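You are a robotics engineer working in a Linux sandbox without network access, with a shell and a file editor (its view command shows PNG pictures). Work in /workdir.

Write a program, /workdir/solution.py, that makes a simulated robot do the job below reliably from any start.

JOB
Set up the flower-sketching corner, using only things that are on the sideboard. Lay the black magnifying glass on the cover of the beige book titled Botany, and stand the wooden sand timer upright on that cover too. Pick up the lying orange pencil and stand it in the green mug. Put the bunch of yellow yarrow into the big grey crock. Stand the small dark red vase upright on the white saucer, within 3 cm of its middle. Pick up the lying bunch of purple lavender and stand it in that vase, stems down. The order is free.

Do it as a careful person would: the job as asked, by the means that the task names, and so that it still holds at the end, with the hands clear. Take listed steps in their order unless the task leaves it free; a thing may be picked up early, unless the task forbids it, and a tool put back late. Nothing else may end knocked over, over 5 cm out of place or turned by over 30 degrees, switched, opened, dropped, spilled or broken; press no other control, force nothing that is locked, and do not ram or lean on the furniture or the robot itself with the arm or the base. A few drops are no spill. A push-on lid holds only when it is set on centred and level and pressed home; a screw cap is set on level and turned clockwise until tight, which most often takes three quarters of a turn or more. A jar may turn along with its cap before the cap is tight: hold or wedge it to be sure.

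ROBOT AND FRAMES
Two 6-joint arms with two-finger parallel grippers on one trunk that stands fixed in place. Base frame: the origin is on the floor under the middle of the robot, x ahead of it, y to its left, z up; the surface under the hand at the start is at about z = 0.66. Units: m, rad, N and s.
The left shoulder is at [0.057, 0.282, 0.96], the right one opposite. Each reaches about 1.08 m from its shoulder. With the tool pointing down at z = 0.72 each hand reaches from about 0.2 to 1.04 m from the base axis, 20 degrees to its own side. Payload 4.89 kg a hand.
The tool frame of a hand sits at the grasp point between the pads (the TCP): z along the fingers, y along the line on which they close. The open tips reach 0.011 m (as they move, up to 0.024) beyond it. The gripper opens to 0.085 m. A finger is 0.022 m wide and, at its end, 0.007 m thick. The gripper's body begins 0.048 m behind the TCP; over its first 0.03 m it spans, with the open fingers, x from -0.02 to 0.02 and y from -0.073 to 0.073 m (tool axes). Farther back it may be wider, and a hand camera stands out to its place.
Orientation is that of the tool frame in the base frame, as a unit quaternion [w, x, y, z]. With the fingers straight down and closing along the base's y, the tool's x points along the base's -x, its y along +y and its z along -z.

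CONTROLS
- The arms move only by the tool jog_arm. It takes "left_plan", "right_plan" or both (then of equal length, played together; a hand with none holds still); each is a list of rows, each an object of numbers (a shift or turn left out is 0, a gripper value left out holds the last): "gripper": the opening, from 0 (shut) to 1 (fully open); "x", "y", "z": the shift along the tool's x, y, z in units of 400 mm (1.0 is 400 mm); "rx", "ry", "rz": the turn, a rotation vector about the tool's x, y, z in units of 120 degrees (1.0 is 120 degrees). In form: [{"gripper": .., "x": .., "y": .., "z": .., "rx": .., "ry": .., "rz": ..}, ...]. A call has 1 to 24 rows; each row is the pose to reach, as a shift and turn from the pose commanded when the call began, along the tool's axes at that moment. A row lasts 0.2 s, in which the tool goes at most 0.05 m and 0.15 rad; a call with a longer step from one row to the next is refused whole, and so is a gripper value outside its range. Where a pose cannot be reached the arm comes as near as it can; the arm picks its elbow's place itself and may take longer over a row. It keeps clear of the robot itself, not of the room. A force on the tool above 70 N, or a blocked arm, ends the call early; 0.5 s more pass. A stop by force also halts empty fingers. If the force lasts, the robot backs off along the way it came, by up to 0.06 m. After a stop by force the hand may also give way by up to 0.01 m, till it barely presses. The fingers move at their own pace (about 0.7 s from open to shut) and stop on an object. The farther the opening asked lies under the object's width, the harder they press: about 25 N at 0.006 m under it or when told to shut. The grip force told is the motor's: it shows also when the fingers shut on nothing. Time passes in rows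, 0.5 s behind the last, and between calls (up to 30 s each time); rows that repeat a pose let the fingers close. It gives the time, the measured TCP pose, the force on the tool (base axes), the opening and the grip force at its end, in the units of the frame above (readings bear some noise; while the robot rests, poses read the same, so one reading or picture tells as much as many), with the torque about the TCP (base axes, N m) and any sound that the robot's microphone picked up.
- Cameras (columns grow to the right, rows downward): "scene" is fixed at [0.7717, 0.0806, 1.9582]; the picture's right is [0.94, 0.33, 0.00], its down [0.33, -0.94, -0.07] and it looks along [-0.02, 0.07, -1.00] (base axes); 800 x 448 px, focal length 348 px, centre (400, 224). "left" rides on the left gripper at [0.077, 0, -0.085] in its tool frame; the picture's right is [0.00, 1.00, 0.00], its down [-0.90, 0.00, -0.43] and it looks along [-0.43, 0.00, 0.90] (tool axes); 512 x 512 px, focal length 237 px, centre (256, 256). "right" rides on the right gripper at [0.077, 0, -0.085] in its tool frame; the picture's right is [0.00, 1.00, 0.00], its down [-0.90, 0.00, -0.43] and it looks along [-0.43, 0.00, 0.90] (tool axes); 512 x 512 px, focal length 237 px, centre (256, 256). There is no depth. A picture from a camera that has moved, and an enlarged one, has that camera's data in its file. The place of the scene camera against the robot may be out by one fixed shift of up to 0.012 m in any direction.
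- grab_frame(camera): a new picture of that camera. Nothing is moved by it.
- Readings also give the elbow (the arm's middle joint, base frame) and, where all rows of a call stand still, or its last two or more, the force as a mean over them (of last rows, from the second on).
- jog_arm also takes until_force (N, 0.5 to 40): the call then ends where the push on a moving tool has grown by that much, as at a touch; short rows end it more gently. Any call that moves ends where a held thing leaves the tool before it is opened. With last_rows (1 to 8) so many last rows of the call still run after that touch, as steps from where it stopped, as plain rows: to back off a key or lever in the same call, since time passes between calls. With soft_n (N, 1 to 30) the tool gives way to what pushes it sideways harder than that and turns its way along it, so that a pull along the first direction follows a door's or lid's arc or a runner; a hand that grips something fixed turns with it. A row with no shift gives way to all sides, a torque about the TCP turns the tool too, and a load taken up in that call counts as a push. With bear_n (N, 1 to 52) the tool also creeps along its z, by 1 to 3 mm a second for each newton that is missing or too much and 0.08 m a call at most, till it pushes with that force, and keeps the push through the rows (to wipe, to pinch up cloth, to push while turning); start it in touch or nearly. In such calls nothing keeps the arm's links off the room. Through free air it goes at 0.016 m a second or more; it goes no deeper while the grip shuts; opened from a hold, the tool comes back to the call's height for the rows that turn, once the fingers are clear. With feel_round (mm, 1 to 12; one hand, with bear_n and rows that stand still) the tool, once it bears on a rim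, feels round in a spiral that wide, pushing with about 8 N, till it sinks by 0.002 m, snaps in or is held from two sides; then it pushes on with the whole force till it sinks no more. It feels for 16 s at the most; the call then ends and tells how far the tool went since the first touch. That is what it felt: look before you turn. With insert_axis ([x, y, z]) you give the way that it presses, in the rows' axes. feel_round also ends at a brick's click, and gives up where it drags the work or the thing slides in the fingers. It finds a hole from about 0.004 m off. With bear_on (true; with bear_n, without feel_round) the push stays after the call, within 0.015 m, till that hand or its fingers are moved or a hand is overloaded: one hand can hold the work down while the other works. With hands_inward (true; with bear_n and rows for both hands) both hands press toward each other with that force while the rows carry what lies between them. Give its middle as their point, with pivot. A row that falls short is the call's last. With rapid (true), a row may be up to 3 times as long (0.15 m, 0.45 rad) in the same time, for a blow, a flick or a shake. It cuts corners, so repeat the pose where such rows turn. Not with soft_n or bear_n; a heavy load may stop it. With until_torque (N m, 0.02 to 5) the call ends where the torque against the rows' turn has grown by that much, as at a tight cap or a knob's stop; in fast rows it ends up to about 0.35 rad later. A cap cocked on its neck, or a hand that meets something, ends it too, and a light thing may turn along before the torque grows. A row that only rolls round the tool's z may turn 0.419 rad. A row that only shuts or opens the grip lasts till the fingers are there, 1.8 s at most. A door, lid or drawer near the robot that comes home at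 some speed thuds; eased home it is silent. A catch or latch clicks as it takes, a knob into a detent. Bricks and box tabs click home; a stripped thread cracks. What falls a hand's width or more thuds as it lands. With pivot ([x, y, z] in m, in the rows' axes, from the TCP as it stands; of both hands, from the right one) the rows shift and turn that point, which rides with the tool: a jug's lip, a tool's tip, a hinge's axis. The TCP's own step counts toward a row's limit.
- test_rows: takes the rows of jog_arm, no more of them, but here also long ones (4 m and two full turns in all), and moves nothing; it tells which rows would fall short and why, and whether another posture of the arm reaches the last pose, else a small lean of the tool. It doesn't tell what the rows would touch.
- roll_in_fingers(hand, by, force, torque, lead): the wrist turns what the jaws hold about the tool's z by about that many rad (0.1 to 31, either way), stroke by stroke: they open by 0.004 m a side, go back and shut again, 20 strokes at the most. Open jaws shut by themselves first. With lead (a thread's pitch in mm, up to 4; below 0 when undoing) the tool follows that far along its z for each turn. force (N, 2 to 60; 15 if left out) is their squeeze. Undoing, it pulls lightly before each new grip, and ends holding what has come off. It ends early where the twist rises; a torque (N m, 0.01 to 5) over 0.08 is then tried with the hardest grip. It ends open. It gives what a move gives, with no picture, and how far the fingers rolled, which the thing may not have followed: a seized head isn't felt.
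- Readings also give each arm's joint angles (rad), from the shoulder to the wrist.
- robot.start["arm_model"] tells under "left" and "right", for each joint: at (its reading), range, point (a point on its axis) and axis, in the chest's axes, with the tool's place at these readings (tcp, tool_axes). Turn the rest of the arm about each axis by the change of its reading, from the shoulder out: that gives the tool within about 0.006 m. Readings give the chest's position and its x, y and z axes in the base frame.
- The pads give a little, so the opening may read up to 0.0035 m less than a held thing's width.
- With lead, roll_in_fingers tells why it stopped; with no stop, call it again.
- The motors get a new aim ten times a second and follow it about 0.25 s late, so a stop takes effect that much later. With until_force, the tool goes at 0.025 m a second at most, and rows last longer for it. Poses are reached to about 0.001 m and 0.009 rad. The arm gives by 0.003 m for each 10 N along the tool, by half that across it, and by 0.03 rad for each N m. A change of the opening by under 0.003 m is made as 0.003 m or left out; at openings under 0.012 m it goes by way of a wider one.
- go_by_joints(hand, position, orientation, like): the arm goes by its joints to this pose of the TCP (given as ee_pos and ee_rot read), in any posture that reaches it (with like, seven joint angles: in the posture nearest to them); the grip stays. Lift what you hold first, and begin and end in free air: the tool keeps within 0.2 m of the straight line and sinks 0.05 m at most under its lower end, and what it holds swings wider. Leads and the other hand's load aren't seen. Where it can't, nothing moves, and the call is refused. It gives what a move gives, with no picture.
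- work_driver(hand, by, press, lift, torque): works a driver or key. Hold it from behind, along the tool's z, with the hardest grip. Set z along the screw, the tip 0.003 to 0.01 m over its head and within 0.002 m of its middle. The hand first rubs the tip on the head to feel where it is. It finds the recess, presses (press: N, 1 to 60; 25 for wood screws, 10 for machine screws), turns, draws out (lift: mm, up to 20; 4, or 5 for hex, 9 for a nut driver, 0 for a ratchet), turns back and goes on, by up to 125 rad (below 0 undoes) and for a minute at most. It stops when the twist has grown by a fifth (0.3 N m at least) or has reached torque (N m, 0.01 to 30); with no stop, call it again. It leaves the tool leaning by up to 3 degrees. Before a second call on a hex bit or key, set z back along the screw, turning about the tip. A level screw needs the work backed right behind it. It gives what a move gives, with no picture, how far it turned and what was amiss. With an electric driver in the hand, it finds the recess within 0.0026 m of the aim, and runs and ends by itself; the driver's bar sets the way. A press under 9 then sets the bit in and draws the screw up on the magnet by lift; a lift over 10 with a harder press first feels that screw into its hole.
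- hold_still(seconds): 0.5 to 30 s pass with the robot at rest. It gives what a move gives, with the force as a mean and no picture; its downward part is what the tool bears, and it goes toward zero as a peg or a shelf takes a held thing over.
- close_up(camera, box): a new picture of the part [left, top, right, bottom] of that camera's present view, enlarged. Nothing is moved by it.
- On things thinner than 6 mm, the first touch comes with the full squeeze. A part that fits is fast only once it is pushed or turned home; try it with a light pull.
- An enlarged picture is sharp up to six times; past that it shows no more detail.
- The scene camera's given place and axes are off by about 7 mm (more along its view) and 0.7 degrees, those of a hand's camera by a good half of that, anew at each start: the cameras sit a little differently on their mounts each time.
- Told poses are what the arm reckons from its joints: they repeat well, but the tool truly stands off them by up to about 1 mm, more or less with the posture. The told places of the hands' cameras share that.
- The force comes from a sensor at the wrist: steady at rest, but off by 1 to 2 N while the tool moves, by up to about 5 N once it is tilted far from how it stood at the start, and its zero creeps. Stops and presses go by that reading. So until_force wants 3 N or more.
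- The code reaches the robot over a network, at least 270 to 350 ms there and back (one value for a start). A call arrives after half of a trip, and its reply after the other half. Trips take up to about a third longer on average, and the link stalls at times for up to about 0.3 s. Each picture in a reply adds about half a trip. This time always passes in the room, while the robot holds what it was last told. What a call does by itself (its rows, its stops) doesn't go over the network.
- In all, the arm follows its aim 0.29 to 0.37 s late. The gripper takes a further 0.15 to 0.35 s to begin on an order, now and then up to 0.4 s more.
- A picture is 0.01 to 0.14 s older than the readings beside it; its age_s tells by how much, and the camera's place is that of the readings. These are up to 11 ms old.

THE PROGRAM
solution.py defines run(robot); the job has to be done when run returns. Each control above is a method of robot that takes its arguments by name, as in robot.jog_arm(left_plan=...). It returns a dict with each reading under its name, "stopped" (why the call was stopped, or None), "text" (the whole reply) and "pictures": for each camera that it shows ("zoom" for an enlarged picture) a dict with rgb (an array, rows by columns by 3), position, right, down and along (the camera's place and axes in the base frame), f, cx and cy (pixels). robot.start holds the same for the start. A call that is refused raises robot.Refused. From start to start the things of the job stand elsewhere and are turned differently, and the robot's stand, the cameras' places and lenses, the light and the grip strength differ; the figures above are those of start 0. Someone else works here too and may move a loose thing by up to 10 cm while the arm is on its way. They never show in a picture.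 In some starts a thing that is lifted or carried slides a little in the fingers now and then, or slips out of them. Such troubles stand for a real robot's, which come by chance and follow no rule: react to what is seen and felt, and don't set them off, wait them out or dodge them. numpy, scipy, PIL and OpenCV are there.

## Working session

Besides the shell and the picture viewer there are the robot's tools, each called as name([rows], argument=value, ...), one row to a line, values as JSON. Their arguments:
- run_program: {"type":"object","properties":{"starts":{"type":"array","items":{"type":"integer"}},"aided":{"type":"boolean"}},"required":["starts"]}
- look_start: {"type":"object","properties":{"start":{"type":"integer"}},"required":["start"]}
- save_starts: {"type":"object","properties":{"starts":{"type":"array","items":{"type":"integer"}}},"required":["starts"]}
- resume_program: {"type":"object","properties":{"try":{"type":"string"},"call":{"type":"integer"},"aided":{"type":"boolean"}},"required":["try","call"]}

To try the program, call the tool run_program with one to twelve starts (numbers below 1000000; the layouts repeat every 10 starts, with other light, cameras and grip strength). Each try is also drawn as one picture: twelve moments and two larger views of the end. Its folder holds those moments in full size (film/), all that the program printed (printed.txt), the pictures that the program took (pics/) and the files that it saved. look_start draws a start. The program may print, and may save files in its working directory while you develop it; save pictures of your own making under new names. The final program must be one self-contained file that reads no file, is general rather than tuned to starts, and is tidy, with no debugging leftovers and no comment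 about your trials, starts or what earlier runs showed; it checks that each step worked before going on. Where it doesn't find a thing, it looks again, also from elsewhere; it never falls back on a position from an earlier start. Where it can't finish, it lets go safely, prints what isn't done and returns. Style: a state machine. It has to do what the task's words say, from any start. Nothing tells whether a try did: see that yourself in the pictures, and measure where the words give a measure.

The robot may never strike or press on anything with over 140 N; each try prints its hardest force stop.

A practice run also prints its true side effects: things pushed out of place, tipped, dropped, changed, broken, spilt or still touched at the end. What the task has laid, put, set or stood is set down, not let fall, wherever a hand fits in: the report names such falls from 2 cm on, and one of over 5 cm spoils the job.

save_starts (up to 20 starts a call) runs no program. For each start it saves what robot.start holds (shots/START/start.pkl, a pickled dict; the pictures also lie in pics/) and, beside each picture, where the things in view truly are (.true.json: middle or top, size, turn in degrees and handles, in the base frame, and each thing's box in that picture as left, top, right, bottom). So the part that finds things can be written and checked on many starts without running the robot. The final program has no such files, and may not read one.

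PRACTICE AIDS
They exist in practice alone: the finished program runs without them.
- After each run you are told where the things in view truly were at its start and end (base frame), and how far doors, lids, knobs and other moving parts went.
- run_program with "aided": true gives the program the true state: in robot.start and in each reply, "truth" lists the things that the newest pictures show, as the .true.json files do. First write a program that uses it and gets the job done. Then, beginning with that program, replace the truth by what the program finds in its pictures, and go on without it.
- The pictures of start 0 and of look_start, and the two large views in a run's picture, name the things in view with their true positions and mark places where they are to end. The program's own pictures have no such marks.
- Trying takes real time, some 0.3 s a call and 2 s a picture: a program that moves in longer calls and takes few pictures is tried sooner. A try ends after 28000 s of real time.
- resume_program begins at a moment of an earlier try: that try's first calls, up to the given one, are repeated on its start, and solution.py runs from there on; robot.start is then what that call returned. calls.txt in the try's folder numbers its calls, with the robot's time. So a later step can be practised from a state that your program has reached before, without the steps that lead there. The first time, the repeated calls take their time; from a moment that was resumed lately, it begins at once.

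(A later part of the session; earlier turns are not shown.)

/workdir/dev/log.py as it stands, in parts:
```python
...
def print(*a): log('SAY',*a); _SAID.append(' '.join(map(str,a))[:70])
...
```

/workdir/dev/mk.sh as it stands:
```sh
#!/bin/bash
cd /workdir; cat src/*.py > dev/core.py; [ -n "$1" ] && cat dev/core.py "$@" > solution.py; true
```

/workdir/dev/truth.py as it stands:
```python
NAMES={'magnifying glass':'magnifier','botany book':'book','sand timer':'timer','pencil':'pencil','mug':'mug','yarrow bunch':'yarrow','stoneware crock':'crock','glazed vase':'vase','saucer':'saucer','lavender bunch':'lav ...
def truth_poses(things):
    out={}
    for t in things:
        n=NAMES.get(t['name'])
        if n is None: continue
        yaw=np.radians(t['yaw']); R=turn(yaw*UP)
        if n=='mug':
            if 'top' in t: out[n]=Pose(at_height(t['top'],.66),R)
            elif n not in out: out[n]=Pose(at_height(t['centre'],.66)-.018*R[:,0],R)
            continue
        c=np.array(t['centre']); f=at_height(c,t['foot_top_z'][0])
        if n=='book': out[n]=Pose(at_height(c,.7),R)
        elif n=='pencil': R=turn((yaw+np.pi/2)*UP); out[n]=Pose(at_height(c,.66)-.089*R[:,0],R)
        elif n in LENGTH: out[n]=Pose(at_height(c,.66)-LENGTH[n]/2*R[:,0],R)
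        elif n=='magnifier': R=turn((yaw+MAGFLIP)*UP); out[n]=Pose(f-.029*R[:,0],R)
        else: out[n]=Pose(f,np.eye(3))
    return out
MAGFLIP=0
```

```bash
cd /workdir; cat src/60_grasp.py
```

```text
# ---------------------------------------------------------------- grasps and set-downs

@dataclass(frozen=True)
class Grip:
    """How the fingers take a thing: their opening beforehand, its width between the pads, and the tips' height.

    A bunch is squeezed only with `force`. To let go, the fingers open by `slack` and the hand draws back by `retreat`.
    """
    opening: float
    width: float
    tip_height: float = None
    force: float = None
    slack: float = 0.018
    retreat: float = 0.07

    @property
    def gentle(self):
        return self.force is not None

    @property
    def parting(self):
        return min(self.width + self.slack, FULL_OPENING)


GRIP = {"magnifier": Grip(0.035, 0.007, 0.0008), "timer": Grip(0.06, 0.0335), "vase": Grip(0.062, 0.0355),
        "pencil": Grip(0.026, 0.008, -0.0004), "lavender": Grip(0.062, 0.0467, -0.0004, 8.0, retreat=0.1),
        "yarrow": Grip(0.034, 0.0131, 0.0008, 7.5, slack=FULL_OPENING)}
# Where along a lying thing the pads go, and the cost of each lean of the tool toward its upper end (degrees).
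LYING_GRASP = {"magnifier": (0.05, {0: 0.0, 10: 0.7, -10: 0.7, 20: 1.4, -20: 1.4, 35: 3.0, -35: 3.0}),
               "pencil": (0.125, {0: 0.0, 10: 0.7, 20: 1.4, -10: 2.0}),
               "lavender": (0.175, {10: 0.0, 20: 0.3, 0: 0.2, 30: 2.0, -10: 3.0}),
               "yarrow": (0.069, {30: 0.0, 40: 0.5, 20: 0.5, 10: 1.5, 0: 2.5})}
SIDE_LEANS = {0: 0.0, 3: 1.0, -3: 1.2, 5: 2.5, -5: 2.5, 9: 4.0, -9: 4.0}
HOVER, LIFT = 0.11, 0.07
PENCIL_REVERSED = Pose(LENGTH["pencil"] * X_AXIS, turn(np.pi * UP))
YAWS = np.radians(np.arange(0, 360, 15))


def tip_depth(R, opening):
    """How far the lowest edge of the finger tips lies below the TCP."""
    return -R[2, 2] * finger_reach(opening) + 0.011 * abs(R[2, 0]) + (opening / 2 + 0.006) * abs(R[2, 1])


def lying_grasp(name, at, lean, side_lean, camera_side):
    """The tool leans toward the thing's upper end; the pads' edge on that side crosses the thing at `at`."""
    grip = GRIP[name]
    R = turn(side_lean * X_AXIS) @ axes(-np.cos(lean) * UP - np.sin(lean) * X_AXIS, camera_side * X_AXIS)
    contact = np.array([at - 0.011 / np.cos(lean), 0, 0.01 if grip.gentle else 0.004])
    return Pose(contact + R[:, 2] / R[2, 2] * (grip.tip_height + tip_depth(R, grip.width) - contact[2]), R)


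def grasps(name):
    """Tool poses in the thing's frame, each with a cost."""
    if name in ("timer", "vase"):
        height = {"timer": TIMER_HEIGHT - 0.006, "vase": VASE_HEIGHT - 0.004}[name]
        return [(1.5 * abs(lean), Pose(height * UP, turn(yaw * UP) @ turn(lean * Y_AXIS) @ axes(-UP, X_AXIS)))
                for lean in np.radians([0, 20, -20, 40, -40]) for yaw in YAWS]
    at, leans = LYING_GRASP[name]
    return [(leans[lean] + SIDE_LEANS[aside] + (GRIP[name].gentle and side > 0), lying_grasp(name, at, *np.radians([lean, aside]), side))
            for lean, aside, side in product(leans, SIDE_LEANS, (1, -1)) if name != "yarrow" or side * lean < 15]


def stood(name, foot, yaw, lean):
    """The pose of a lying thing that is stood with its lower end at foot, leaning away from the hand."""
    R = turn(yaw * UP) @ turn((lean - np.pi / 2) * Y_AXIS)
    return Pose(foot - AXIS_HEIGHT[name] * R[:, 2], R)


def places(name, arm, scene):
    """Poses in which the thing is let go in its place, each with a cost."""
    holder = scene.things[HOLDER[name]]
    if HOLDER[name] == "book":
        middle = np.array([(LENS_TO_END - LENS_RADIUS) / 2 if name == "magnifier" else 0, 0, 0])
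        spots = [(20 * (abs(x) + abs(y) - 0.035), holder.apply([x, y, 0])) for x in (0, -0.02, 0.02) for y in (-0.035, 0.035, -0.055, 0.055)]
        poses = [(cost, Pose(spot, turn(yaw * UP)) @ Pose(-middle, np.eye(3))) for cost, spot in spots for yaw in YAWS]
        return [(cost + 25 * abs(pose.R @ middle @ holder.R[:, 1]), pose) for cost, pose in poses
                if scene.on_cover(pose.apply(BODY[name][:, :3]), BODY[name][:, 3].max() + 0.012)]
    if name == "vase":
        return [(0.0, Pose(holder.p + SAUCER_FLOOR * UP, turn(yaw * UP))) for yaw in YAWS]
    if name == "pencil":
        return [(abs(lean - 0.3), stood(name, holder.p + MUG_FLOOR * UP - 0.04 * lean * heading(yaw), yaw, lean))
                for lean in (0.3, 0.15, 0.0) for yaw in YAWS]
    if name == "lavender":
        return [(1 + SIDE[arm] * np.sin(yaw), stood(name, holder.p + VASE_FLOOR * UP, yaw, 0.0)) for yaw in YAWS]
    # The hand does not fit into the crock: the yarrow goes in as deep as can be, with its heads over the middle.
    return [(100 * (0.055 - depth) + 3 * abs(lean - 0.15),
             stood(name, holder.p + (CROCK_HEIGHT - depth) * UP - HEADS * np.sin(lean) * heading(yaw), yaw, lean))
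            for yaw in YAWS for lean in (0.15, 0.25) for depth in (0.055, 0.04)]


def resting_places(name, board):
    """Poses anywhere on the top in which to put a thing back, each with a cost."""
    spots = [board.point(u, v) for u in np.arange(board.ends[0] + 0.2, board.ends[1] - 0.2, 0.07) for v in (-0.17, -0.25, -0.33)]
    turns = [(3 * abs(rise), turn(yaw * UP) @ turn(-rise * Y_AXIS)) for yaw in YAWS[::2]
             for rise in ((0.0, 0.3, -0.3, 0.7) if name in LENGTH else (0.0,))]
    body, poses = BODY[name], []
    for cost, R in turns:
        centres = body[:, :3] @ R.T
        offset = at_height(-centres.mean(axis=0), -(centres[:, 2] - body[:, 3]).min())
        poses += [(cost, Pose(spot + offset, R)) for spot in spots]
    return poses


def load_of(name, grasp):
    """Balls in the tool frame that cover the held thing."""
    return np.column_stack([grasp.inverse().apply(BODY[name][:, :3]), BODY[name][:, 3]])


def entries(name, arm, scene, pose, grasp):
    """Tool poses clear of the holder from which a straight move leads to the set-down, the best first."""
    rim = {"yarrow": CROCK_HEIGHT, "lavender": VASE_HEIGHT, "pencil": MUG_HEIGHT}.get(name, 0.02)
    foot = (pose @ grasp.inverse()).p
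    rise = scene.things[HOLDER[name]].p[2] + rim + 0.03 - foot[2]
    toward_arm = np.cross(UP, unit(at_height(shoulder(arm) - foot, 0)))
    leans = [turn(angle * toward_arm) for angle in ((0.0, 0.2, 0.4) if name == "yarrow" else (0.0,))]
    return [Pose(foot + rise * UP + lean @ (pose.p - foot), lean @ pose.R) for lean in leans]


def strain(q, room):
    """A cost for postures that are tight, stretched or near a joint's limit."""
    limits = np.minimum(q - JOINT_LOW, JOINT_HIGH - q).min(axis=-1)
    return (2 * ramp(room, 0.03, 0.0) + ramp(limits, 0.35, 0.0) + ramp(np.abs(q[..., 4]), 0.6, 0.2)
            + ramp(q[..., 2], 0.9, 0.25))


@dataclass
class SetDown:
    """The tool's pose at which it lets go, and the pose and posture from which it gets there on a straight way."""
    cost: float
    pose: Pose
    above: Pose
    q_above: np.ndarray


@dataclass
class Transfer:
    """A way to take one thing to its place; the grasp is given in the thing's frame."""
    name: str
    arm: str
    cost: float
    thing: Pose
    grasp: Pose
    q_hover: np.ndarray
    set_down: SetDown


class Planner:
    """Chooses among grasps and set-downs, with the idle arm taken to stand in the given postures."""

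    def __init__(self, scene, idle):
        self.scene, self.idle = scene, idle

    def space(self, arm, opening, without=(), load=None):
        return Space(self.scene.board, self.scene.tubes(without), arm, self.idle[other(arm)], opening, load)

    def beneath(self, name):
        """The thing itself and what it rests on: the pads may touch these."""
        height = self.scene.things[name].p[2] - self.scene.board.z
        return [name, "book"] if abs(height - BOOK_TOP) < 0.005 else [name]

    def transfers(self, name, present, count=3):
        """The best few transfers, cheapest first; present gives the posture of each arm that may be used."""
        thing, grip = self.scene.things[name], GRIP[name]
        frames = [thing, thing @ PENCIL_REVERSED] if name == "pencil" else [thing]
        options = [(cost, frame, grasp) for frame in frames for cost, grasp in grasps(name)]
        poses = [frame @ grasp for _, frame, grasp in options]
        ranked = []
        for arm in present:
            for flip in (1, -1):
                q = joints_for(arm, poses, flip)
                room = self.space(arm, grip.opening, self.beneath(name)).room(q, touching=True)
                cost = strain(q, room) + 0.12 * np.abs(q - present[arm]).sum(axis=1) + (flip * present[arm][4] < 0)
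                ranked += [(options[k][0] + cost[k], arm, flip, k) for k in np.flatnonzero(room > 0.002)]
        found, tried = [], {}
        for cost, arm, flip, k in sorted(ranked):
            tried[arm, flip] = tried.get((arm, flip), 0) + 1
            if len(found) >= count and cost > sorted(t.cost for t in found)[count - 1] or tried[arm, flip] > 12:
                continue
            transfer = self._complete(name, arm, flip, cost, *options[k][1:])
            found += [transfer] if transfer else []
        return sorted(found, key=lambda transfer: transfer.cost)[:count]

    def _complete(self, name, arm, flip, cost, thing, grasp):
        pose, grip, without = thing @ grasp, GRIP[name], self.beneath(name)
        q_in, room_in = self.space(arm, grip.opening, without).track(pose.line_to(pose.backed(HOVER), 0.02), flip, True)
        q_up, room_up = self.space(arm, grip.width, without).track(pose.line_to(pose.shifted(LIFT * UP), 0.02), flip, True)
        down = self.set_down(name, arm, grasp, q_up[-1]) if min(room_in, room_up) > 0.002 else None
        return down and Transfer(name, arm, cost + down.cost, thing, grasp, q_in[-1], down)

    def _spaces(self, name, arm, grasp, without):
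        """The space of the hand as it opens, and as it carries the thing."""
        opened = self.space(arm, GRIP[name].parting, [name] + ["book"] * ("book" in without))
        return opened, self.space(arm, GRIP[name].width, [name, *without], load_of(name, grasp))

    @staticmethod
    def _holders(name):
        """What the carried thing comes to touch; the yarrow has to pass the crock's rim."""
        return [] if name == "yarrow" else [HOLDER[name], HOLDER.get(HOLDER[name])]

    @staticmethod
    def _ranked(arm, options, spaces, start):
        """The best of the tool poses (cost, pose) at which the hand has room, in the wrist posture of start."""
        q = joints_for(arm, [pose for _, pose in options], np.sign(start[4]))
        rough = np.array([cost for cost, _ in options]) + 0.2 * np.abs(q - start).sum(axis=1)
        usable = np.flatnonzero(~np.isnan(rough))
        if not len(usable):
            return []
        chain = arm_chain(arm, q[usable])
        room = np.min([space.hand_room(chain["p"], chain["R"], True)[0] for space in spaces], axis=0)
        costs = rough[usable] + strain(q[usable], room)
        return [(costs[k], options[usable[k]][1]) for k in np.argsort(costs) if room[k] > 0.002][:25]

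    @staticmethod
    def _checked(name, cost, pose, above, spaces, flip):
        """The set-down, if the way in and the way back are free."""
        if spaces[0].track(pose.line_to(pose.backed(GRIP[name].retreat), 0.02), flip, True)[1] < 0.002:
            return None
        q, room = spaces[1].track(pose.line_to(above, 0.02), flip, True)
        return SetDown(cost, pose, above, q[-1]) if room > 0.002 and q[-1, 2] > 0.45 else None

    def set_down(self, name, arm, grasp, start):
        """The best set-down for a held thing, or None."""
        spaces = self._spaces(name, arm, grasp, self._holders(name))
        options = [(cost, place @ grasp) for cost, place in places(name, arm, self.scene)]
        for cost, pose in self._ranked(arm, options, spaces, start):
            for above in entries(name, arm, self.scene, pose, grasp):
                down = self._checked(name, cost, pose, above, spaces, np.sign(start[4]))
                if down:
                    return down
        return None

    def corrected(self, transfer, grasp, shift):
        """The transfer's set-down for a changed grasp and a shifted holder, or None."""
        down, change = transfer.set_down, transfer.grasp.inverse() @ grasp
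        spaces = self._spaces(transfer.name, transfer.arm, grasp, self._holders(transfer.name))
        pose, above = (pose.shifted(shift) @ change for pose in (down.pose, down.above))
        return self._checked(transfer.name, down.cost, pose, above, spaces, np.sign(down.q_above[4]))

    def put_back(self, transfer, start):
        """A set-down on any free part of the top, or None."""
        spaces = self._spaces(transfer.name, transfer.arm, transfer.grasp, [])
        options = [(cost, place @ transfer.grasp) for cost, place in resting_places(transfer.name, self.scene.board)]
        downs = (self._checked(transfer.name, cost, pose, pose.shifted(LIFT * UP), spaces, np.sign(start[4]))
                 for cost, pose in self._ranked(transfer.arm, options, spaces, start))
        return next(filter(None, downs), None)


def parking_posture(space, arm, eye):
    """A raised and folded posture that has room and hides little of the top from a camera at eye."""
    q = np.array([[swing, lean, bend, lean + bend, np.pi / 2, roll] for swing in (-0.6, -0.9, -1.2, -1.5)
                  for lean, bend in ((-0.55, 2.0), (-0.5, 1.6), (-0.4, 1.3)) for roll in (0.0, -1.0, 1.0)])
    top = board_grid(space.board, 0.04).points(space.board.z + 0.05).reshape(-1, 3)
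    hidden = np.array([blocked(eye, top, *arm_balls(arm, row)).mean() for row in q])
    return q[np.argmin(hidden + 5 * ramp(space.room(q), 0.07, 0.0) + 0.01 * np.abs(q - [-0.9, -0.5, 1.6, 1.1, 1.6, 0]).sum(axis=1))]


SIGHT = unit([-0.15, 0.0, 1.0])         # the tool direction in which the fingers leave the camera a wide view


def viewpoints(target, distance, tilts):
    """Tool poses from which the hand's camera sees the target from that far, with the tool tilted by these angles."""
    leans = [turn(tilt * heading(a)) for tilt in tilts for a in (YAWS[::2] if tilt else [0.0])]
    turns = [lean @ axes(-UP, heading(yaw)) for lean in leans for yaw in YAWS[::2]]
    return [Pose(target - R @ (distance * SIGHT + CAMERA_MOUNT.p), R) for R in turns]
```

```bash
cd /workdir; cat src/70_job.py
```

```text
# ---------------------------------------------------------------- the job

class State(Enum):
    SURVEY, CHOOSE, SEARCH, APPROACH, GRASP, CARRY, ALIGN, SET_DOWN, CHECK, RECOVER, PUT_BACK, REVIEW, DONE = range(13)


LEEWAY = {"lavender": 0.002, "pencil": 0.008, "yarrow": 0.008}      # how far a lower end may be off as it goes in
BEYOND = {"lavender": 0.003, "pencil": 0.016, "yarrow": 0.0}        # how far below its set-down a floor is felt for
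LEAST_DEPTH = {"lavender": 0.05, "pencil": 0.03, "yarrow": 0.02}    # how far above its set-down it may be let go


class Job(Skills):
    """The state machine. Each state's method returns the next state or raises Setback."""

    FAILURES, STEPS = 6, 400

    def __init__(self, robot):
        super().__init__(robot)
        self.failures = dict.fromkeys(HOLDER, 0)
        self.name, self.transfer = None, None       # the thing that is being dealt with, and how
        self.wanted = None                          # the thing to search for
        self.given_up, self.reviews = set(), 0

    def run(self):
        state = State.SURVEY
        for step in range(self.STEPS + 10):
            if step == self.STEPS:
                self.given_up.update(HOLDER)
                state = State.PUT_BACK if self.held else State.REVIEW
            try:
                state = getattr(self, state.name.lower())()
            except Setback as setback:
                print(f"{state.name.lower()}: {setback}")
                self.wanted = setback.name if isinstance(setback, Missing) else None
                state = State.DONE if state in (State.SURVEY, State.REVIEW) else State.RECOVER
            if state is State.DONE:
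                break
        for name in HOLDER:
            if self.scene is None or name not in self.scene.placed:
                print("Not done:", WORDS[name])

    def survey(self):
        """Finds the sideboard, the cameras' true places, and the things."""
        rig = self.rig
        views = [rig.view_of(camera, rig.robot.start["pictures"][camera]) for camera in ("scene", *ARMS)]
        board = find_board(views, SURFACE_HEIGHT)
        rig.try_strength()
        spots = [board.point(u, v) for u in np.arange(board.ends[0] - 0.15, board.ends[1], 0.12) for v in (-0.1, -0.25, -0.38)]
        spots = [spot for spot in spots if min(gap(spot, shoulder(arm)) for arm in ARMS) > 0.36]
        self.scene = Scene(board, clutter=[(*spot[:2], -1, 0.1, board.z + 0.25) for spot in spots])
        for arm in ARMS:
            self.parking[arm] = parking_posture(self.planner().space(arm, FULL_OPENING), arm, views[0].pose.p)
        for arm in ARMS:
            views += self.sweep(arm, (0.12, 0.0, -0.12), (1.3, -1.3, 0.3))
        views += self.overview()
        rig.camera_error = calibrate(views, board)
        views = [view.corrected(rig.camera_error[view.camera]) for view in views]
        self.scene.board = board = find_board(views, SURFACE_HEIGHT)
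        for name in LOOKS:
            self.note(name, views)
        places_along = [board.local(pose.p)[0] + side for pose in self.scene.things.values() for side in (-0.1, 0.1)]
        board.ends = (min(board.ends[0], *places_along), max(board.ends[1], *places_along))
        self.scene.clutter = find_clutter(views, self.scene)
        return State.CHOOSE

    def note(self, name, views):
        """Searches the views for a thing, on the top and on the book, and tells whether it was found."""
        scene, board = self.scene, self.scene.board
        heights = [BOOK_TOP] if name == "book" else [0.0, BOOK_TOP] if name in BODY else [0.0]
        for height in heights:
            pose = find_anywhere(name, views, board, board.z + height)
            if pose and name in BODY and abs(scene.support(name, pose) - pose.p[2]) > 0.001:
                pose = find_near(name, views, Pose(at_height(pose.p, scene.support(name, pose)), pose.R), 0.05)
            if pose:
                scene.things[name] = pose
                return True
        return False

    def choose(self):
        """Picks the next thing whose holder is ready, and a way to take it there."""
        scene, present = self.scene, {arm: self.rig.joints(arm) for arm in ARMS}
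        for name, holder in HOLDER.items():
            if name in scene.placed or {name, holder} & self.given_up or (holder in HOLDER and holder not in scene.placed):
                continue
            self.name, self.transfer = name, None
            self.wanted = next((needed for needed in (name, holder) if needed not in scene.things), None)
            if self.wanted:
                return State.SEARCH
            if name not in LENGTH and scene.rests_in_place(name):
                scene.placed.add(name)
                continue
            transfers = Planner(scene, self.parking).transfers(name, present)
            if transfers:
                self.transfer = transfers[self.failures[name] // 2 % len(transfers)]
                scene.things[name] = self.transfer.thing
                return State.APPROACH
        return State.REVIEW

    def search(self):
        """Looks all over the sideboard for a thing that is not where it was."""
        name, scene = self.wanted, self.scene
        scene.things.pop(name, None)
        scene.placed -= {name} | {held for held in HOLDER if HOLDER[held] == name}
        views = self.overview()
        for arm in (None, *ARMS):
            if arm:
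                views += self.sweep(arm, (0.3, 0.1, -0.1), (0.3, -0.6, 1.0))
            if self.note(name, views):
                scene.clutter = [tube for tube in scene.clutter
                                 if all(gap(tube, own) > own[3] + 0.03 for own in tubes_of(name, scene.things[name]))]
                return State.CHOOSE
        if name in LENGTH and HOLDER[name] in scene.things and self.is_in_place(name, None):
            scene.things[name] = scene.things[HOLDER[name]]
            scene.placed.add(name)
        else:
            print(f"the {name} cannot be found")
            self.given_up.add(name)
        return State.CHOOSE

    def approach(self):
        """Takes the open hand over the thing and looks at it from there."""
        transfer, rig = self.transfer, self.rig
        name, arm = transfer.name, transfer.arm
        self.park(other(arm))
        self.go(arm, transfer.q_hover)
        rig.set_opening(arm, FULL_OPENING if rig.opening(arm) > 0.08 else GRIP[name].opening)
        if self.relocate(name, arm) > 0.015:
            return State.CHOOSE
        self.go(arm, transfer.q_hover)
        must(rig.set_opening(arm, GRIP[name].opening))
        return State.GRASP

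    def reach_down(self):
        """Lowers the open fingers round the thing. Returns the tool's pose."""
        rig, name, arm = self.rig, self.transfer.name, self.transfer.arm
        pose = self.scene.things[name] @ self.transfer.grasp
        must(rig.move(arm, pose.backed(0.05), 0.015))
        if not self.has_gone(name, arm):
            if GRIP[name].tip_height is None:
                must(rig.move(arm, pose, 0.005, until_force=5))
            else:
                pose = self.feel_for_top(arm, pose, GRIP[name])
            if not self.has_gone(name, arm):
                return pose
        raise Setback(f"the {name} has been moved")

    def grasp(self):
        """Closes the fingers on the thing and lifts it."""
        rig, transfer = self.rig, self.transfer
        name, arm = transfer.name, transfer.arm
        pose = self.reach_down()
        self.close_on(arm, GRIP[name])
        transfer.grasp = self.scene.things[name].inverse() @ pose
        self.held[arm] = transfer
        must(rig.move(arm, pose.shifted(0.015 * UP), 0.005))
        must(rig.move(arm, pose.shifted(LIFT * UP), 0.014))
        self.check_hold(arm)
        return State.CARRY

    def carry(self):
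        """Takes the thing to just above its place."""
        transfer = self.transfer
        name, arm = transfer.name, transfer.arm
        down = self.planner().set_down(name, arm, transfer.grasp, self.rig.joints(arm))
        if down is None:
            self.park(other(arm))
            down = self.planner().set_down(name, arm, transfer.grasp, self.rig.joints(arm))
        if down is None:
            self.failures[name] += 1
            return State.PUT_BACK
        transfer.set_down = down
        self.go(arm, down.q_above)
        self.check_hold(arm)
        return State.ALIGN

    def align(self):
        """Sees where the holder is now, and how a long thing hangs in the fingers, and corrects for both."""
        rig, transfer = self.rig, self.transfer
        name, arm, holder = transfer.name, transfer.arm, HOLDER[transfer.name]
        views, sights = self.watch_lower_end() if name in LENGTH else ([], [])
        for _ in range(4):
            tool, before, grasp, off = rig.pose(arm), self.scene.things[holder], transfer.grasp, 0.0
            if sights:
                thing = hanging_pose(name, sights, self.held_pose(), tool)
                off = float(np.linalg.norm(thing.p - self.held_pose().p))
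                grasp = thing.inverse() @ tool if off > LEEWAY[name] else grasp
            self.relocate(holder, arm, views)
            shift = self.scene.things[holder].p - before.p
            down = Planner(self.scene, self.parking).corrected(transfer, grasp, shift)
            crowded = self.planner().corrected(transfer, grasp, shift) is None
            transfer.grasp = grasp
            if np.linalg.norm(shift) > 0.02 or (down and np.linalg.norm(down.above.p - tool.p) > 0.05):
                return State.CARRY
            if crowded:
                self.park(other(arm))
            if down is None:
                raise Setback(f"there is no room to lower the {name} here")
            transfer.set_down = down
            must(rig.move(arm, down.above, 0.008))
            if crowded or not sights or max(off, np.linalg.norm(shift)) < 2 * LEEWAY[name]:
                return State.SET_DOWN
            views = [rig.look_closely(rig.look(other(arm)), corners_round(self.held_pose().p, 0.12))]
            sights = self.sights(views)
        raise Setback(f"the {name} does not keep still")

    def held_pose(self):
        return self.rig.pose(self.transfer.arm) @ self.transfer.grasp.inverse()

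    def sights(self, views):
        name, tool = self.transfer.name, self.rig.pose(self.transfer.arm)
        return list(filter(None, (sight_lower_end(name, view, self.held_pose(), tool) for view in views)))

    def watch_lower_end(self):
        """Pictures by the other hand and what they show: across the pads, and for the lavender from a second side."""
        name, arm, tool = self.transfer.name, self.transfer.arm, self.rig.pose(self.transfer.arm)
        end = self.held_pose().apply(AXIS_HEIGHT[name] * UP)
        needed = 2 if name == "lavender" else 1
        first = tool.R[:, 1 if name == "lavender" else 2]
        views, sights = [], []
        for _ in range(2 * needed):
            avoided = [view.pose.p - end for view in views] or [first]
            new = self.watch(other(arm), [end + 0.04 * UP, end - 0.03 * UP], avoided, 0.55, 0.12)
            views, sights = views + new, sights + self.sights(new)
            if len(sights) >= needed or not new:
                break
        if name == "lavender" and len(sights) < needed:
            raise Setback("the other hand cannot see the lavender's stems")
        self.check_hold(arm)
        return views, sights

    def set_down(self):
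        """Lowers the thing till it is borne and, if its holder is still there, lets go."""
        name, arm, holder = self.transfer.name, self.transfer.arm, HOLDER[self.transfer.name]
        self.lower_into_place()
        if self.has_gone(holder, other(arm) if name in LENGTH else arm):
            must(self.rig.move(arm, self.transfer.set_down.above, 0.008))
            if self.relocate(holder, arm) > 0.01:
                return State.CARRY
            self.lower_into_place()
        self.release(arm)
        return State.CHECK

    def lower_into_place(self):
        name, arm = self.transfer.name, self.transfer.arm
        if self.lower(arm, self.transfer.set_down.pose, BEYOND.get(name, 0.008)) > LEAST_DEPTH.get(name, 0.025):
            raise Setback(f"the {name} met something on its way down")

    def check(self):
        """Makes sure by sight that the thing is in its place."""
        name, arm = self.transfer.name, self.transfer.arm
        if name not in LENGTH:
            pose = self.scene.things[name]
            self.scene.things[name] = Pose(at_height(pose.p, self.scene.support(name, pose)), turn(azimuth(pose.R[:, 0]) * UP))
        if self.is_in_place(name, arm):
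            self.scene.placed.add(name)
            return State.CHOOSE
        raise Missing(name)

    def is_in_place(self, name, arm):
        if name not in LENGTH:
            self.relocate(name, arm)
            return self.scene.rests_in_place(name)
        holder = self.scene.things[HOLDER[name]]
        self.scene.placed.add(name)
        seen = any(shows_in_holder(name, view, holder) for view in self.glimpses(arm, holder.p + LENGTH[name] * UP))
        self.scene.placed.discard(name)
        return seen

    def recover(self):
        """After a setback: frees the hands, and goes on with what is still held or looks for what is not."""
        rig, name = self.rig, self.name
        self.failures[name] += 1
        if self.failures[name] >= self.FAILURES:
            self.given_up.add(name)
        if self.failures[name] >= 3 * self.FAILURES:
            return State.DONE
        for arm in [arm for arm in self.held if not self.holds(arm)]:
            self.scene.things[name] = rig.pose(arm) @ self.held.pop(arm).grasp.inverse()
        if self.transfer:
            self.draw_back(self.transfer)
        if self.held:
            self.transfer = next(iter(self.held.values()))
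            return State.PUT_BACK if self.wanted or name in self.given_up or self.failures[name] % 3 == 0 else State.CARRY
        self.wanted = self.wanted or name
        return State.SEARCH

    def draw_back(self, transfer):
        """Takes the hand straight back out of a tight place."""
        rig, arm = self.rig, transfer.arm
        tool, down = rig.pose(arm), transfer.set_down
        if arm in self.held:
            if gap(tool.p, down.above.p) < 0.08 and tool.p[2] < down.above.p[2]:
                rig.move(arm, down.above, 0.008)
            elif tool.p[2] < self.scene.board.z + LIFT:
                rig.move(arm, tool.shifted(LIFT * UP), 0.01)
            return
        rig.set_opening(arm, max(rig.opening(arm), GRIP[transfer.name].opening))
        behind = tool.backed(GRIP[transfer.name].retreat)
        q = joints_for(arm, [tool, behind], np.sign(rig.joints(arm)[4]))
        room, room_behind = self.planner().space(arm, rig.opening(arm)).room(q)
        if room < 0.02 and room_behind > room:
            rig.move(arm, behind, 0.012, until_force=10)

    def put_back(self):
        """Sets the held thing down on a free part of the top."""
        arm, transfer = next(iter(self.held.items()))
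        self.park(other(arm))
        down = self.planner().put_back(transfer, self.rig.joints(arm))
        if down:
            self.go(arm, down.q_above)
        self.lower(arm, down.pose if down else Pose(at_height(self.rig.pose(arm).p, self.scene.board.z), self.rig.aim[arm].R), 0.008)
        self.release(arm)
        if self.wanted:
            self.scene.things.pop(self.wanted, None)
        self.wanted = transfer.name
        return State.SEARCH

    def review(self):
        """With the hands out of the way, makes sure that all that was placed is still there."""
        scene = self.scene
        for arm in ARMS:
            self.park(arm)
        self.reviews += 1
        for name in [name for name in HOLDER if name in scene.placed and (name, True) != ("vase", "lavender" in scene.placed)]:
            try:
                there = self.is_in_place(name, None)
            except Missing:
                there = False
            if there:
                scene.placed.add(name)
            elif self.reviews < 3:
                self.name, self.transfer, self.wanted = name, None, name
                return State.SEARCH
            else:
                scene.placed.discard(name)
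        for arm in ARMS:
            self.park(arm)
        return State.DONE


def run(robot):
    Job(robot).run()
```

```bash
cd /workdir; cat /tmp/x7.py; python3 - <<'E'
import json
for s in (50,62,60,54):
    d=json.load(open(f'runs/076_start{s}/tr.json'))
    print(s,len(d))
    for a,b,tr in d[:9]:
        print(a,b,' '.join(f"{t-tr[0][0]:.2f}:{l*1000:.1f}/{r*1000:.1f}" for t,l,r,fl,fr in tr))
E
```

```text
import json
def run(robot):
    rng=np.random.default_rng(1); out=[]
    def both(rows): return robot.jog_arm(left_plan=rows,right_plan=rows)
    r=robot.test_rows(left_plan=[{"z":0.0}]); fast='left_opening' in r; print(fast,[k for k in r][:6])
    for n in range(36):
        a,b=[(34,20),(24,20),(34,10.5)][n%3]
        r=both([{"gripper":a/85}]); t0=r['time_s']; tr=[(0,r['left_opening'],r['right_opening'],0,0)]
        r=both([{"gripper":b/85,"z":(-1)**n*0.0001/0.4}])
        for k in range(5 if fast else 3):
            tr.append((round(r['time_s']-t0,2),r['left_opening'],r['right_opening'],r['left_grasp_force'],r['right_grasp_force']))
            if k<(4 if fast else 2): r=robot.test_rows(left_plan=[{"z":0.0}]) if fast else robot.hold_still(seconds=0.5)
        out.append((a,b,tr))
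    json.dump(out,open('tr.json','w'))
50 36
34 20 0.00:33.9/34.6 1.50:19.8/20.5 2.90:19.8/20.5 4.20:19.8/20.5
24 20 0.00:24.0/24.3 1.50:19.8/20.5 2.80:19.8/20.5 4.20:19.8/20.5
34 10.5 0.00:33.9/34.6 1.70:9.9/10.2 3.00:9.9/10.2 4.40:9.9/10.2
34 20 0.00:33.9/34.6 1.60:19.8/20.5 2.90:19.8/20.5 4.20:19.8/20.5
24 20 0.00:24.0/24.3 1.60:19.8/20.5 2.90:19.8/20.5 4.30:19.8/20.5
34 10.5 0.00:33.9/34.6 1.60:9.9/10.2 2.90:9.9/10.2 4.30:9.9/10.2
34 20 0.00:33.9/34.6 1.60:19.8/20.5 2.90:19.8/20.5 4.30:19.8/20.5
24 20 0.00:24.0/24.3 1.60:19.8/20.5 2.90:19.8/20.5 4.30:19.8/20.5
34 10.5 0.00:33.9/34.6 1.80:9.9/10.2 3.10:9.9/10.2 4.50:9.9/10.2
62 36
34 20 0.00:34.0/34.4 1.40:20.0/20.4 2.70:20.0/20.4 4.00:20.0/20.4
24 20 0.00:24.1/24.4 1.50:20.0/20.4 2.70:20.0/20.4 4.00:20.0/20.4
34 10.5 0.00:34.0/34.4 1.70:10.7/10.4 3.00:10.7/10.4 4.20:10.7/10.4
34 20 0.00:34.0/34.4 1.50:20.0/20.4 2.80:20.0/20.4 4.00:20.0/20.4
24 20 0.00:24.1/24.4 1.50:20.0/20.4 2.80:20.0/20.4 4.10:20.0/20.4
34 10.5 0.00:34.0/34.4 1.70:10.7/10.4 3.00:10.7/10.4 4.30:10.7/10.4
34 20 0.00:34.0/34.4 1.40:20.0/20.4 2.70:20.0/20.4 4.00:20.0/20.4
24 20 0.00:24.1/24.4 1.30:20.0/20.4 2.60:20.0/20.4 3.80:20.0/20.4
34 10.5 0.00:34.0/34.4 1.70:10.7/10.4 3.00:10.7/10.4 4.30:10.7/10.4
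60 36
34 20 0.00:34.4/34.4 1.80:19.6/20.4 3.10:19.6/20.4 4.40:19.6/20.4
24 20 0.00:23.5/24.4 2.00:19.6/20.4 3.30:19.6/20.4 4.60:19.6/20.4
34 10.5 0.00:34.4/34.4 1.70:10.4/10.4 3.00:10.4/10.4 4.30:10.4/10.4
34 20 0.00:34.4/34.4 1.50:19.6/20.4 2.80:19.6/20.4 4.20:19.6/20.4
24 20 0.00:23.5/24.4 1.60:19.6/20.4 2.90:19.6/20.4 4.20:19.6/20.4
34 10.5 0.00:34.4/34.4 1.80:10.4/10.4 3.20:10.4/10.4 4.50:10.4/10.4
34 20 0.00:34.4/34.4 1.60:19.6/20.4 2.90:19.6/20.4 4.20:19.6/20.4
24 20 0.00:23.5/24.4 1.50:19.6/20.4 2.80:19.6/20.4 4.10:19.6/20.4
34 10.5 0.00:34.4/34.4 1.60:10.4/10.4 2.90:10.4/10.4 4.30:10.4/10.4
54 36
34 20 0.00:34.1/34.3 1.60:20.0/20.3 2.90:20.0/20.3 4.30:20.0/20.3
24 20 0.00:23.9/24.4 1.50:20.0/20.3 2.90:20.0/20.3 4.30:20.0/20.3
34 10.5 0.00:34.1/34.3 1.80:9.9/10.4 3.20:9.9/10.4 4.50:9.9/10.4
34 20 0.00:34.1/34.3 1.60:20.0/20.3 2.90:20.0/20.3 4.30:20.0/20.3
24 20 0.00:23.9/24.4 1.50:20.0/20.3 2.90:20.0/20.3 4.20:20.0/20.3
34 10.5 0.00:34.1/34.3 1.80:9.9/10.4 3.10:9.9/10.4 4.40:9.9/10.4
34 20 0.00:34.1/34.3 1.60:20.0/20.3 2.90:20.0/20.3 4.30:20.0/20.3
24 20 0.00:23.9/24.4 1.30:20.0/20.3 2.70:20.0/20.3 4.00:20.0/20.3
34 10.5 0.00:34.1/34.3 1.80:9.9/10.4 3.20:9.9/10.4 4.50:9.9/10.4
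```

```bash
cd /workdir; python3 - <<'E'
import json, collections
for s in (50,62,60,54):
    d=json.load(open(f'runs/076_start{s}/tr.json'))
    c=collections.Counter()
    for a,b,tr in d:
        key=(a,b,' '.join(f"{l*1000:.1f}/{r*1000:.1f}" for t,l,r,fl,fr in tr))
        c[key]+=1
    print(s)
    for k,v in sorted(c.items()): print('  ',v,k)
    print('  durations',sorted(round(tr[1][0],1) for a,b,tr in d))
E
bash dev/mk.sh dev/truth.py dev/log.py; cat dev/log.py; cat /tmp/gd.py
```

```text
50
   12 (24, 20, '24.0/24.3 19.8/20.5 19.8/20.5 19.8/20.5')
   12 (34, 10.5, '33.9/34.6 9.9/10.2 9.9/10.2 9.9/10.2')
   12 (34, 20, '33.9/34.6 19.8/20.5 19.8/20.5 19.8/20.5')
  durations [1.4, 1.4, 1.4, 1.5, 1.5, 1.5, 1.5, 1.5, 1.5, 1.6, 1.6, 1.6, 1.6, 1.6, 1.6, 1.6, 1.6, 1.6, 1.6, 1.6, 1.6, 1.6, 1.6, 1.6, 1.6, 1.7, 1.8, 1.8, 1.8, 1.8, 1.8, 1.8, 1.8, 1.8, 1.8, 2.0]
62
   12 (24, 20, '24.1/24.4 20.0/20.4 20.0/20.4 20.0/20.4')
   12 (34, 10.5, '34.0/34.4 10.7/10.4 10.7/10.4 10.7/10.4')
   12 (34, 20, '34.0/34.4 20.0/20.4 20.0/20.4 20.0/20.4')
  durations [1.2, 1.3, 1.3, 1.4, 1.4, 1.4, 1.4, 1.4, 1.5, 1.5, 1.5, 1.5, 1.5, 1.5, 1.5, 1.5, 1.5, 1.5, 1.5, 1.5, 1.5, 1.5, 1.5, 1.5, 1.5, 1.5, 1.7, 1.7, 1.7, 1.7, 1.7, 1.7, 1.7, 1.7, 1.7, 1.7]
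60
   8 (24, 20, '23.5/24.4 19.6/20.4 19.6/20.4 19.6/20.4')
   4 (24, 20, '24.4/24.4 19.6/20.4 19.6/20.4 19.6/20.4')
   12 (34, 10.5, '34.4/34.4 10.4/10.4 10.4/10.4 10.4/10.4')
   12 (34, 20, '34.4/34.4 19.6/20.4 19.6/20.4 19.6/20.4')
  durations [1.3, 1.4, 1.5, 1.5, 1.5, 1.5, 1.5, 1.5, 1.5, 1.5, 1.5, 1.6, 1.6, 1.6, 1.6, 1.6, 1.6, 1.6, 1.6, 1.6, 1.6, 1.6, 1.7, 1.7, 1.7, 1.7, 1.7, 1.8, 1.8, 1.8, 1.8, 1.8, 1.8, 2.0, 2.0, 2.0]
54
   12 (24, 20, '23.9/24.4 20.0/20.3 20.0/20.3 20.0/20.3')
   12 (34, 10.5, '34.1/34.3 9.9/10.4 9.9/10.4 9.9/10.4')
   12 (34, 20, '34.1/34.3 20.0/20.3 20.0/20.3 20.0/20.3')
  durations [1.3, 1.3, 1.4, 1.5, 1.5, 1.5, 1.5, 1.5, 1.5, 1.5, 1.6, 1.6, 1.6, 1.6, 1.6, 1.6, 1.6, 1.6, 1.6, 1.6, 1.6, 1.6, 1.6, 1.6, 1.6, 1.7, 1.7, 1.8, 1.8, 1.8, 1.8, 1.8, 1.8, 1.8, 1.8, 1.9]


# ---- development hooks
import pickle, time, builtins, traceback
np.set_printoptions(precision=4,suppress=True,linewidth=170)
_LOG=open('log.txt','w'); _DUMP=open('views.pkl','wb'); TRUTH={}; JOB=[None]; STATE=['']; _N=[0]; _SAID=[]
def log(*a):
    t=JOB[0].rig.reading.get('time_s',0) if JOB[0] else 0
    _LOG.write(f'{t:6.1f} '+' '.join(map(str,a))+'\n'); _LOG.flush()
def print(*a): log('SAY',*a); _SAID.append(' '.join(map(str,a))[:70])
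def _truth(r):
    if 'truth' in r:
        t=r['truth']; t=t['things'] if isinstance(t,dict) else t
        for x in t: TRUTH[x['name']+('/top' if 'top' in x else '')]=x
class Spy:
    def __init__(s,r): s._r=r; s.start=r.start; s.Refused=r.Refused; _truth(r.start); s.n=0
    def __getattr__(s,n):
        f=getattr(s._r,n)
        def g(**k):
            s.n+=1; r=f(**k); _truth(r)
            odd=[x[:x.find(';')][:110] for x in r['text'].split('\n') if x and not x.startswith(('left','right','chest','time_s'))]
            if odd and n not in('grab_frame','close_up'): log('   ODD',s.n,n,odd)
            return r
        return g
_view_of=Rig.view_of
def view_of(s,camera,picture):
    v=_view_of(s,camera,picture); j=JOB[0]; t=j.transfer if j else None; v.index=_N[0]; _N[0]+=1
    pickle.dump(dict(camera=camera,picture={k:(cv2.imencode('.png',np.asarray(x,np.uint8))[1] if k=='rgb' else x) for k,x in picture.items()},reading={k:x for k,x in s.reading.items() if k not in('pictures','truth','arm_model')},truth=dict(TRUTH),state=STATE[0],name=t and t.name,arm=t and t.arm,holding=j and list(j.held),grasp=t and (t.grasp.p,t.grasp.R),error=dict(s.camera_error),things=j and j.scene and {k:(x.p,x.R) for k,x in j.scene.things.items()}),_DUMP); _DUMP.flush()
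    return v
Rig.view_of=view_of
_search=search
def search(looks,views,*a,**k):
    f=_search(looks,views,*a,**k); n=[k for d in(LOOKS,{"timer2":TIMER_ON_COVER,"end":LOWER_END['lavender'],'pend':LOWER_END['pencil']}) for k,v in d.items() if v is looks]
    log('    see',n[0] if n else '?',f'#{_N[0]-1}x{len(views)} {f.fit:.2f}/{f.visible:.2f}',f.pose.p.round(3),round(np.degrees(azimuth(f.pose.R[:,0]))),inspect.stack()[1].function); return f
import inspect
_hang=hanging_pose
def hanging_pose(name,sights,expected,tool):
    P=_hang(name,sights,expected,tool); log('    hang',len(sights),'shift in tool',((P.p-expected.p)@tool.R*1000).round(1),'turn',round(np.degrees(np.arccos(min(1,P.R[:,0]@expected.R[:,0]))),1),'eyes',[(round(np.degrees(azimuth(e-P.p))),round(np.linalg.norm(e-P.p),2)) for e,_ in sights]); return P
_area=colour_area
def colour_area(f,v,*a):
    x=_area(f,v,*a); log('    area',f.__name__,v.camera,f'#{_N[0]-1}',round(x,1)); return x
_so=Rig.set_opening
def _set(s,arm,w):
    r=_so(s,arm,w)
    if STATE[0] not in('approach','survey'): log(f'    grip {arm[0]} {w*1000:.1f}: {s.opening(arm)*1000:.1f}/{s.squeeze(arm):.1f}')
    return r
Rig.set_opening=_set
def _spy(c,n,show):
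    f=getattr(c,n)
    def g(s,*a,**k): r=f(s,*a,**k); log('   ',n,show(s,r,*a)); return r
    setattr(c,n,g)
_spy(Skills,'lower',lambda s,r,arm,*a:(round(r,4),s.rig.force(arm),s.rig.opening(arm),s.rig.squeeze(arm)))
_spy(Skills,'holds',lambda s,r,arm:(r,s.rig.opening(arm),s.rig.squeeze(arm)))
_spy(Skills,'feel_for_top',lambda s,r,arm,p,g:round(r.p[2]-p.p[2],4))
_spy(Skills,'squeeze_gently',lambda s,r,arm,w:f'{s.rig.asked[arm]*1000:.1f}>{s.rig.opening(arm)*1000:.1f}/{s.rig.squeeze(arm):.1f}')
_spy(Skills,'aim_camera',lambda s,r,*a:r)
def _wrap(n):
    f=getattr(Job,n)
    def g(s):
        STATE[0]=n; t=s.transfer; t0=time.process_time(); log(n.upper(),t and t.name,'call',s.rig.robot.n)
        try: return f(s)
        finally:
            t=s.transfer
            x=[k for k,v in NAMES.items() if t and v==t.name]; x=TRUTH.get(x[0]) if x else None
            if n in('choose','hand_over') and t: log('  plan',t.name,t.arm,'flip',np.sign(t.q_hover[4]),'cost',round(t.cost,1),'lean',round(np.degrees(np.arccos(min(1,-t.grasp.R[2,2])))),'side',np.sign(t.grasp.R[0,0]),'down',t.set_down.pose.p,f'cpu {time.process_time()-t0:.1f}')
            elif x or time.process_time()-t0>3: log('  end',n,x and (x['centre'],x['yaw'],x['tilt']),f'cpu {time.process_time()-t0:.1f}')
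            if n=='survey' and s.scene: log('board',s.scene.board,'clutter',len(s.scene.clutter)); pickle.dump([dict(vars(s.scene.board)),s.scene.clutter],open('scene.pkl','wb'))
    setattr(Job,n,g)
for _s in State:
    if _s is not State.DONE: _wrap(_s.name.lower())
def run(robot):
    JOB[0]=Job(Spy(robot))
    try: JOB[0].run()
    except Exception: log(traceback.format_exc()); builtins.print('CRASH',traceback.format_exc()[-300:]); pass
    finally: builtins.print(' | '.join(_SAID)[:500])
_set2=Rig.set_opening
def _set3(s,arm,w):
    j=JOB[0]; y=STATE[0]=='set_down' and j.transfer.name=='yarrow' and w>0.08
    if y: s.look(other(arm))
    r=_set2(s,arm,w)
    if y: s.look(arm); s.look(other(arm)); log('    released #',_N[0]-1,s.force(arm),[v['centre']+[v['tilt']] for k,v in TRUTH.items() if 'yarrow' in k])
    return r
Rig.set_opening=_set3
import sys,re,glob
name=sys.argv[1]
for b in sys.argv[2:]:
  for d in sorted(glob.glob(f'/workdir/runs/{b}*')):
    calls=[(float(l.split()[1]),l.split()[3]) for l in open(d+'/calls.txt') if l[0].isdigit()]
    out=[];on=False
    for l in open(d+'/log.txt'):
        m=re.match(r'\s*[\d.]+ ([A-Z_]+) (\w+) call',l)
        if m and m.group(1)!='ODD':
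            on=m.group(2)==name and m.group(1)=='GRASP'
            if on: out.append('|')
        if not on: continue
        m=re.match(r'\s*([\d.]+) +grip \w ([\d.]+): ([\d.]+)/([\d.]+)',l)
        if m:
            t=float(m[1]); k=min(range(len(calls)),key=lambda k:abs(calls[k][0]-t))
            out.append(f'{m[2]}>{m[3]}/{m[4]}({calls[k][0]-calls[k-1][0]:.1f})')
        if 'left the tool' in l and 'ODD' in l: out.append('!')
        m=re.search(r'squeeze_gently (\S+)',l)
        if m: out.append('='+m.group(1).split('>')[1])
    print(d.split('start')[1],*out)
```

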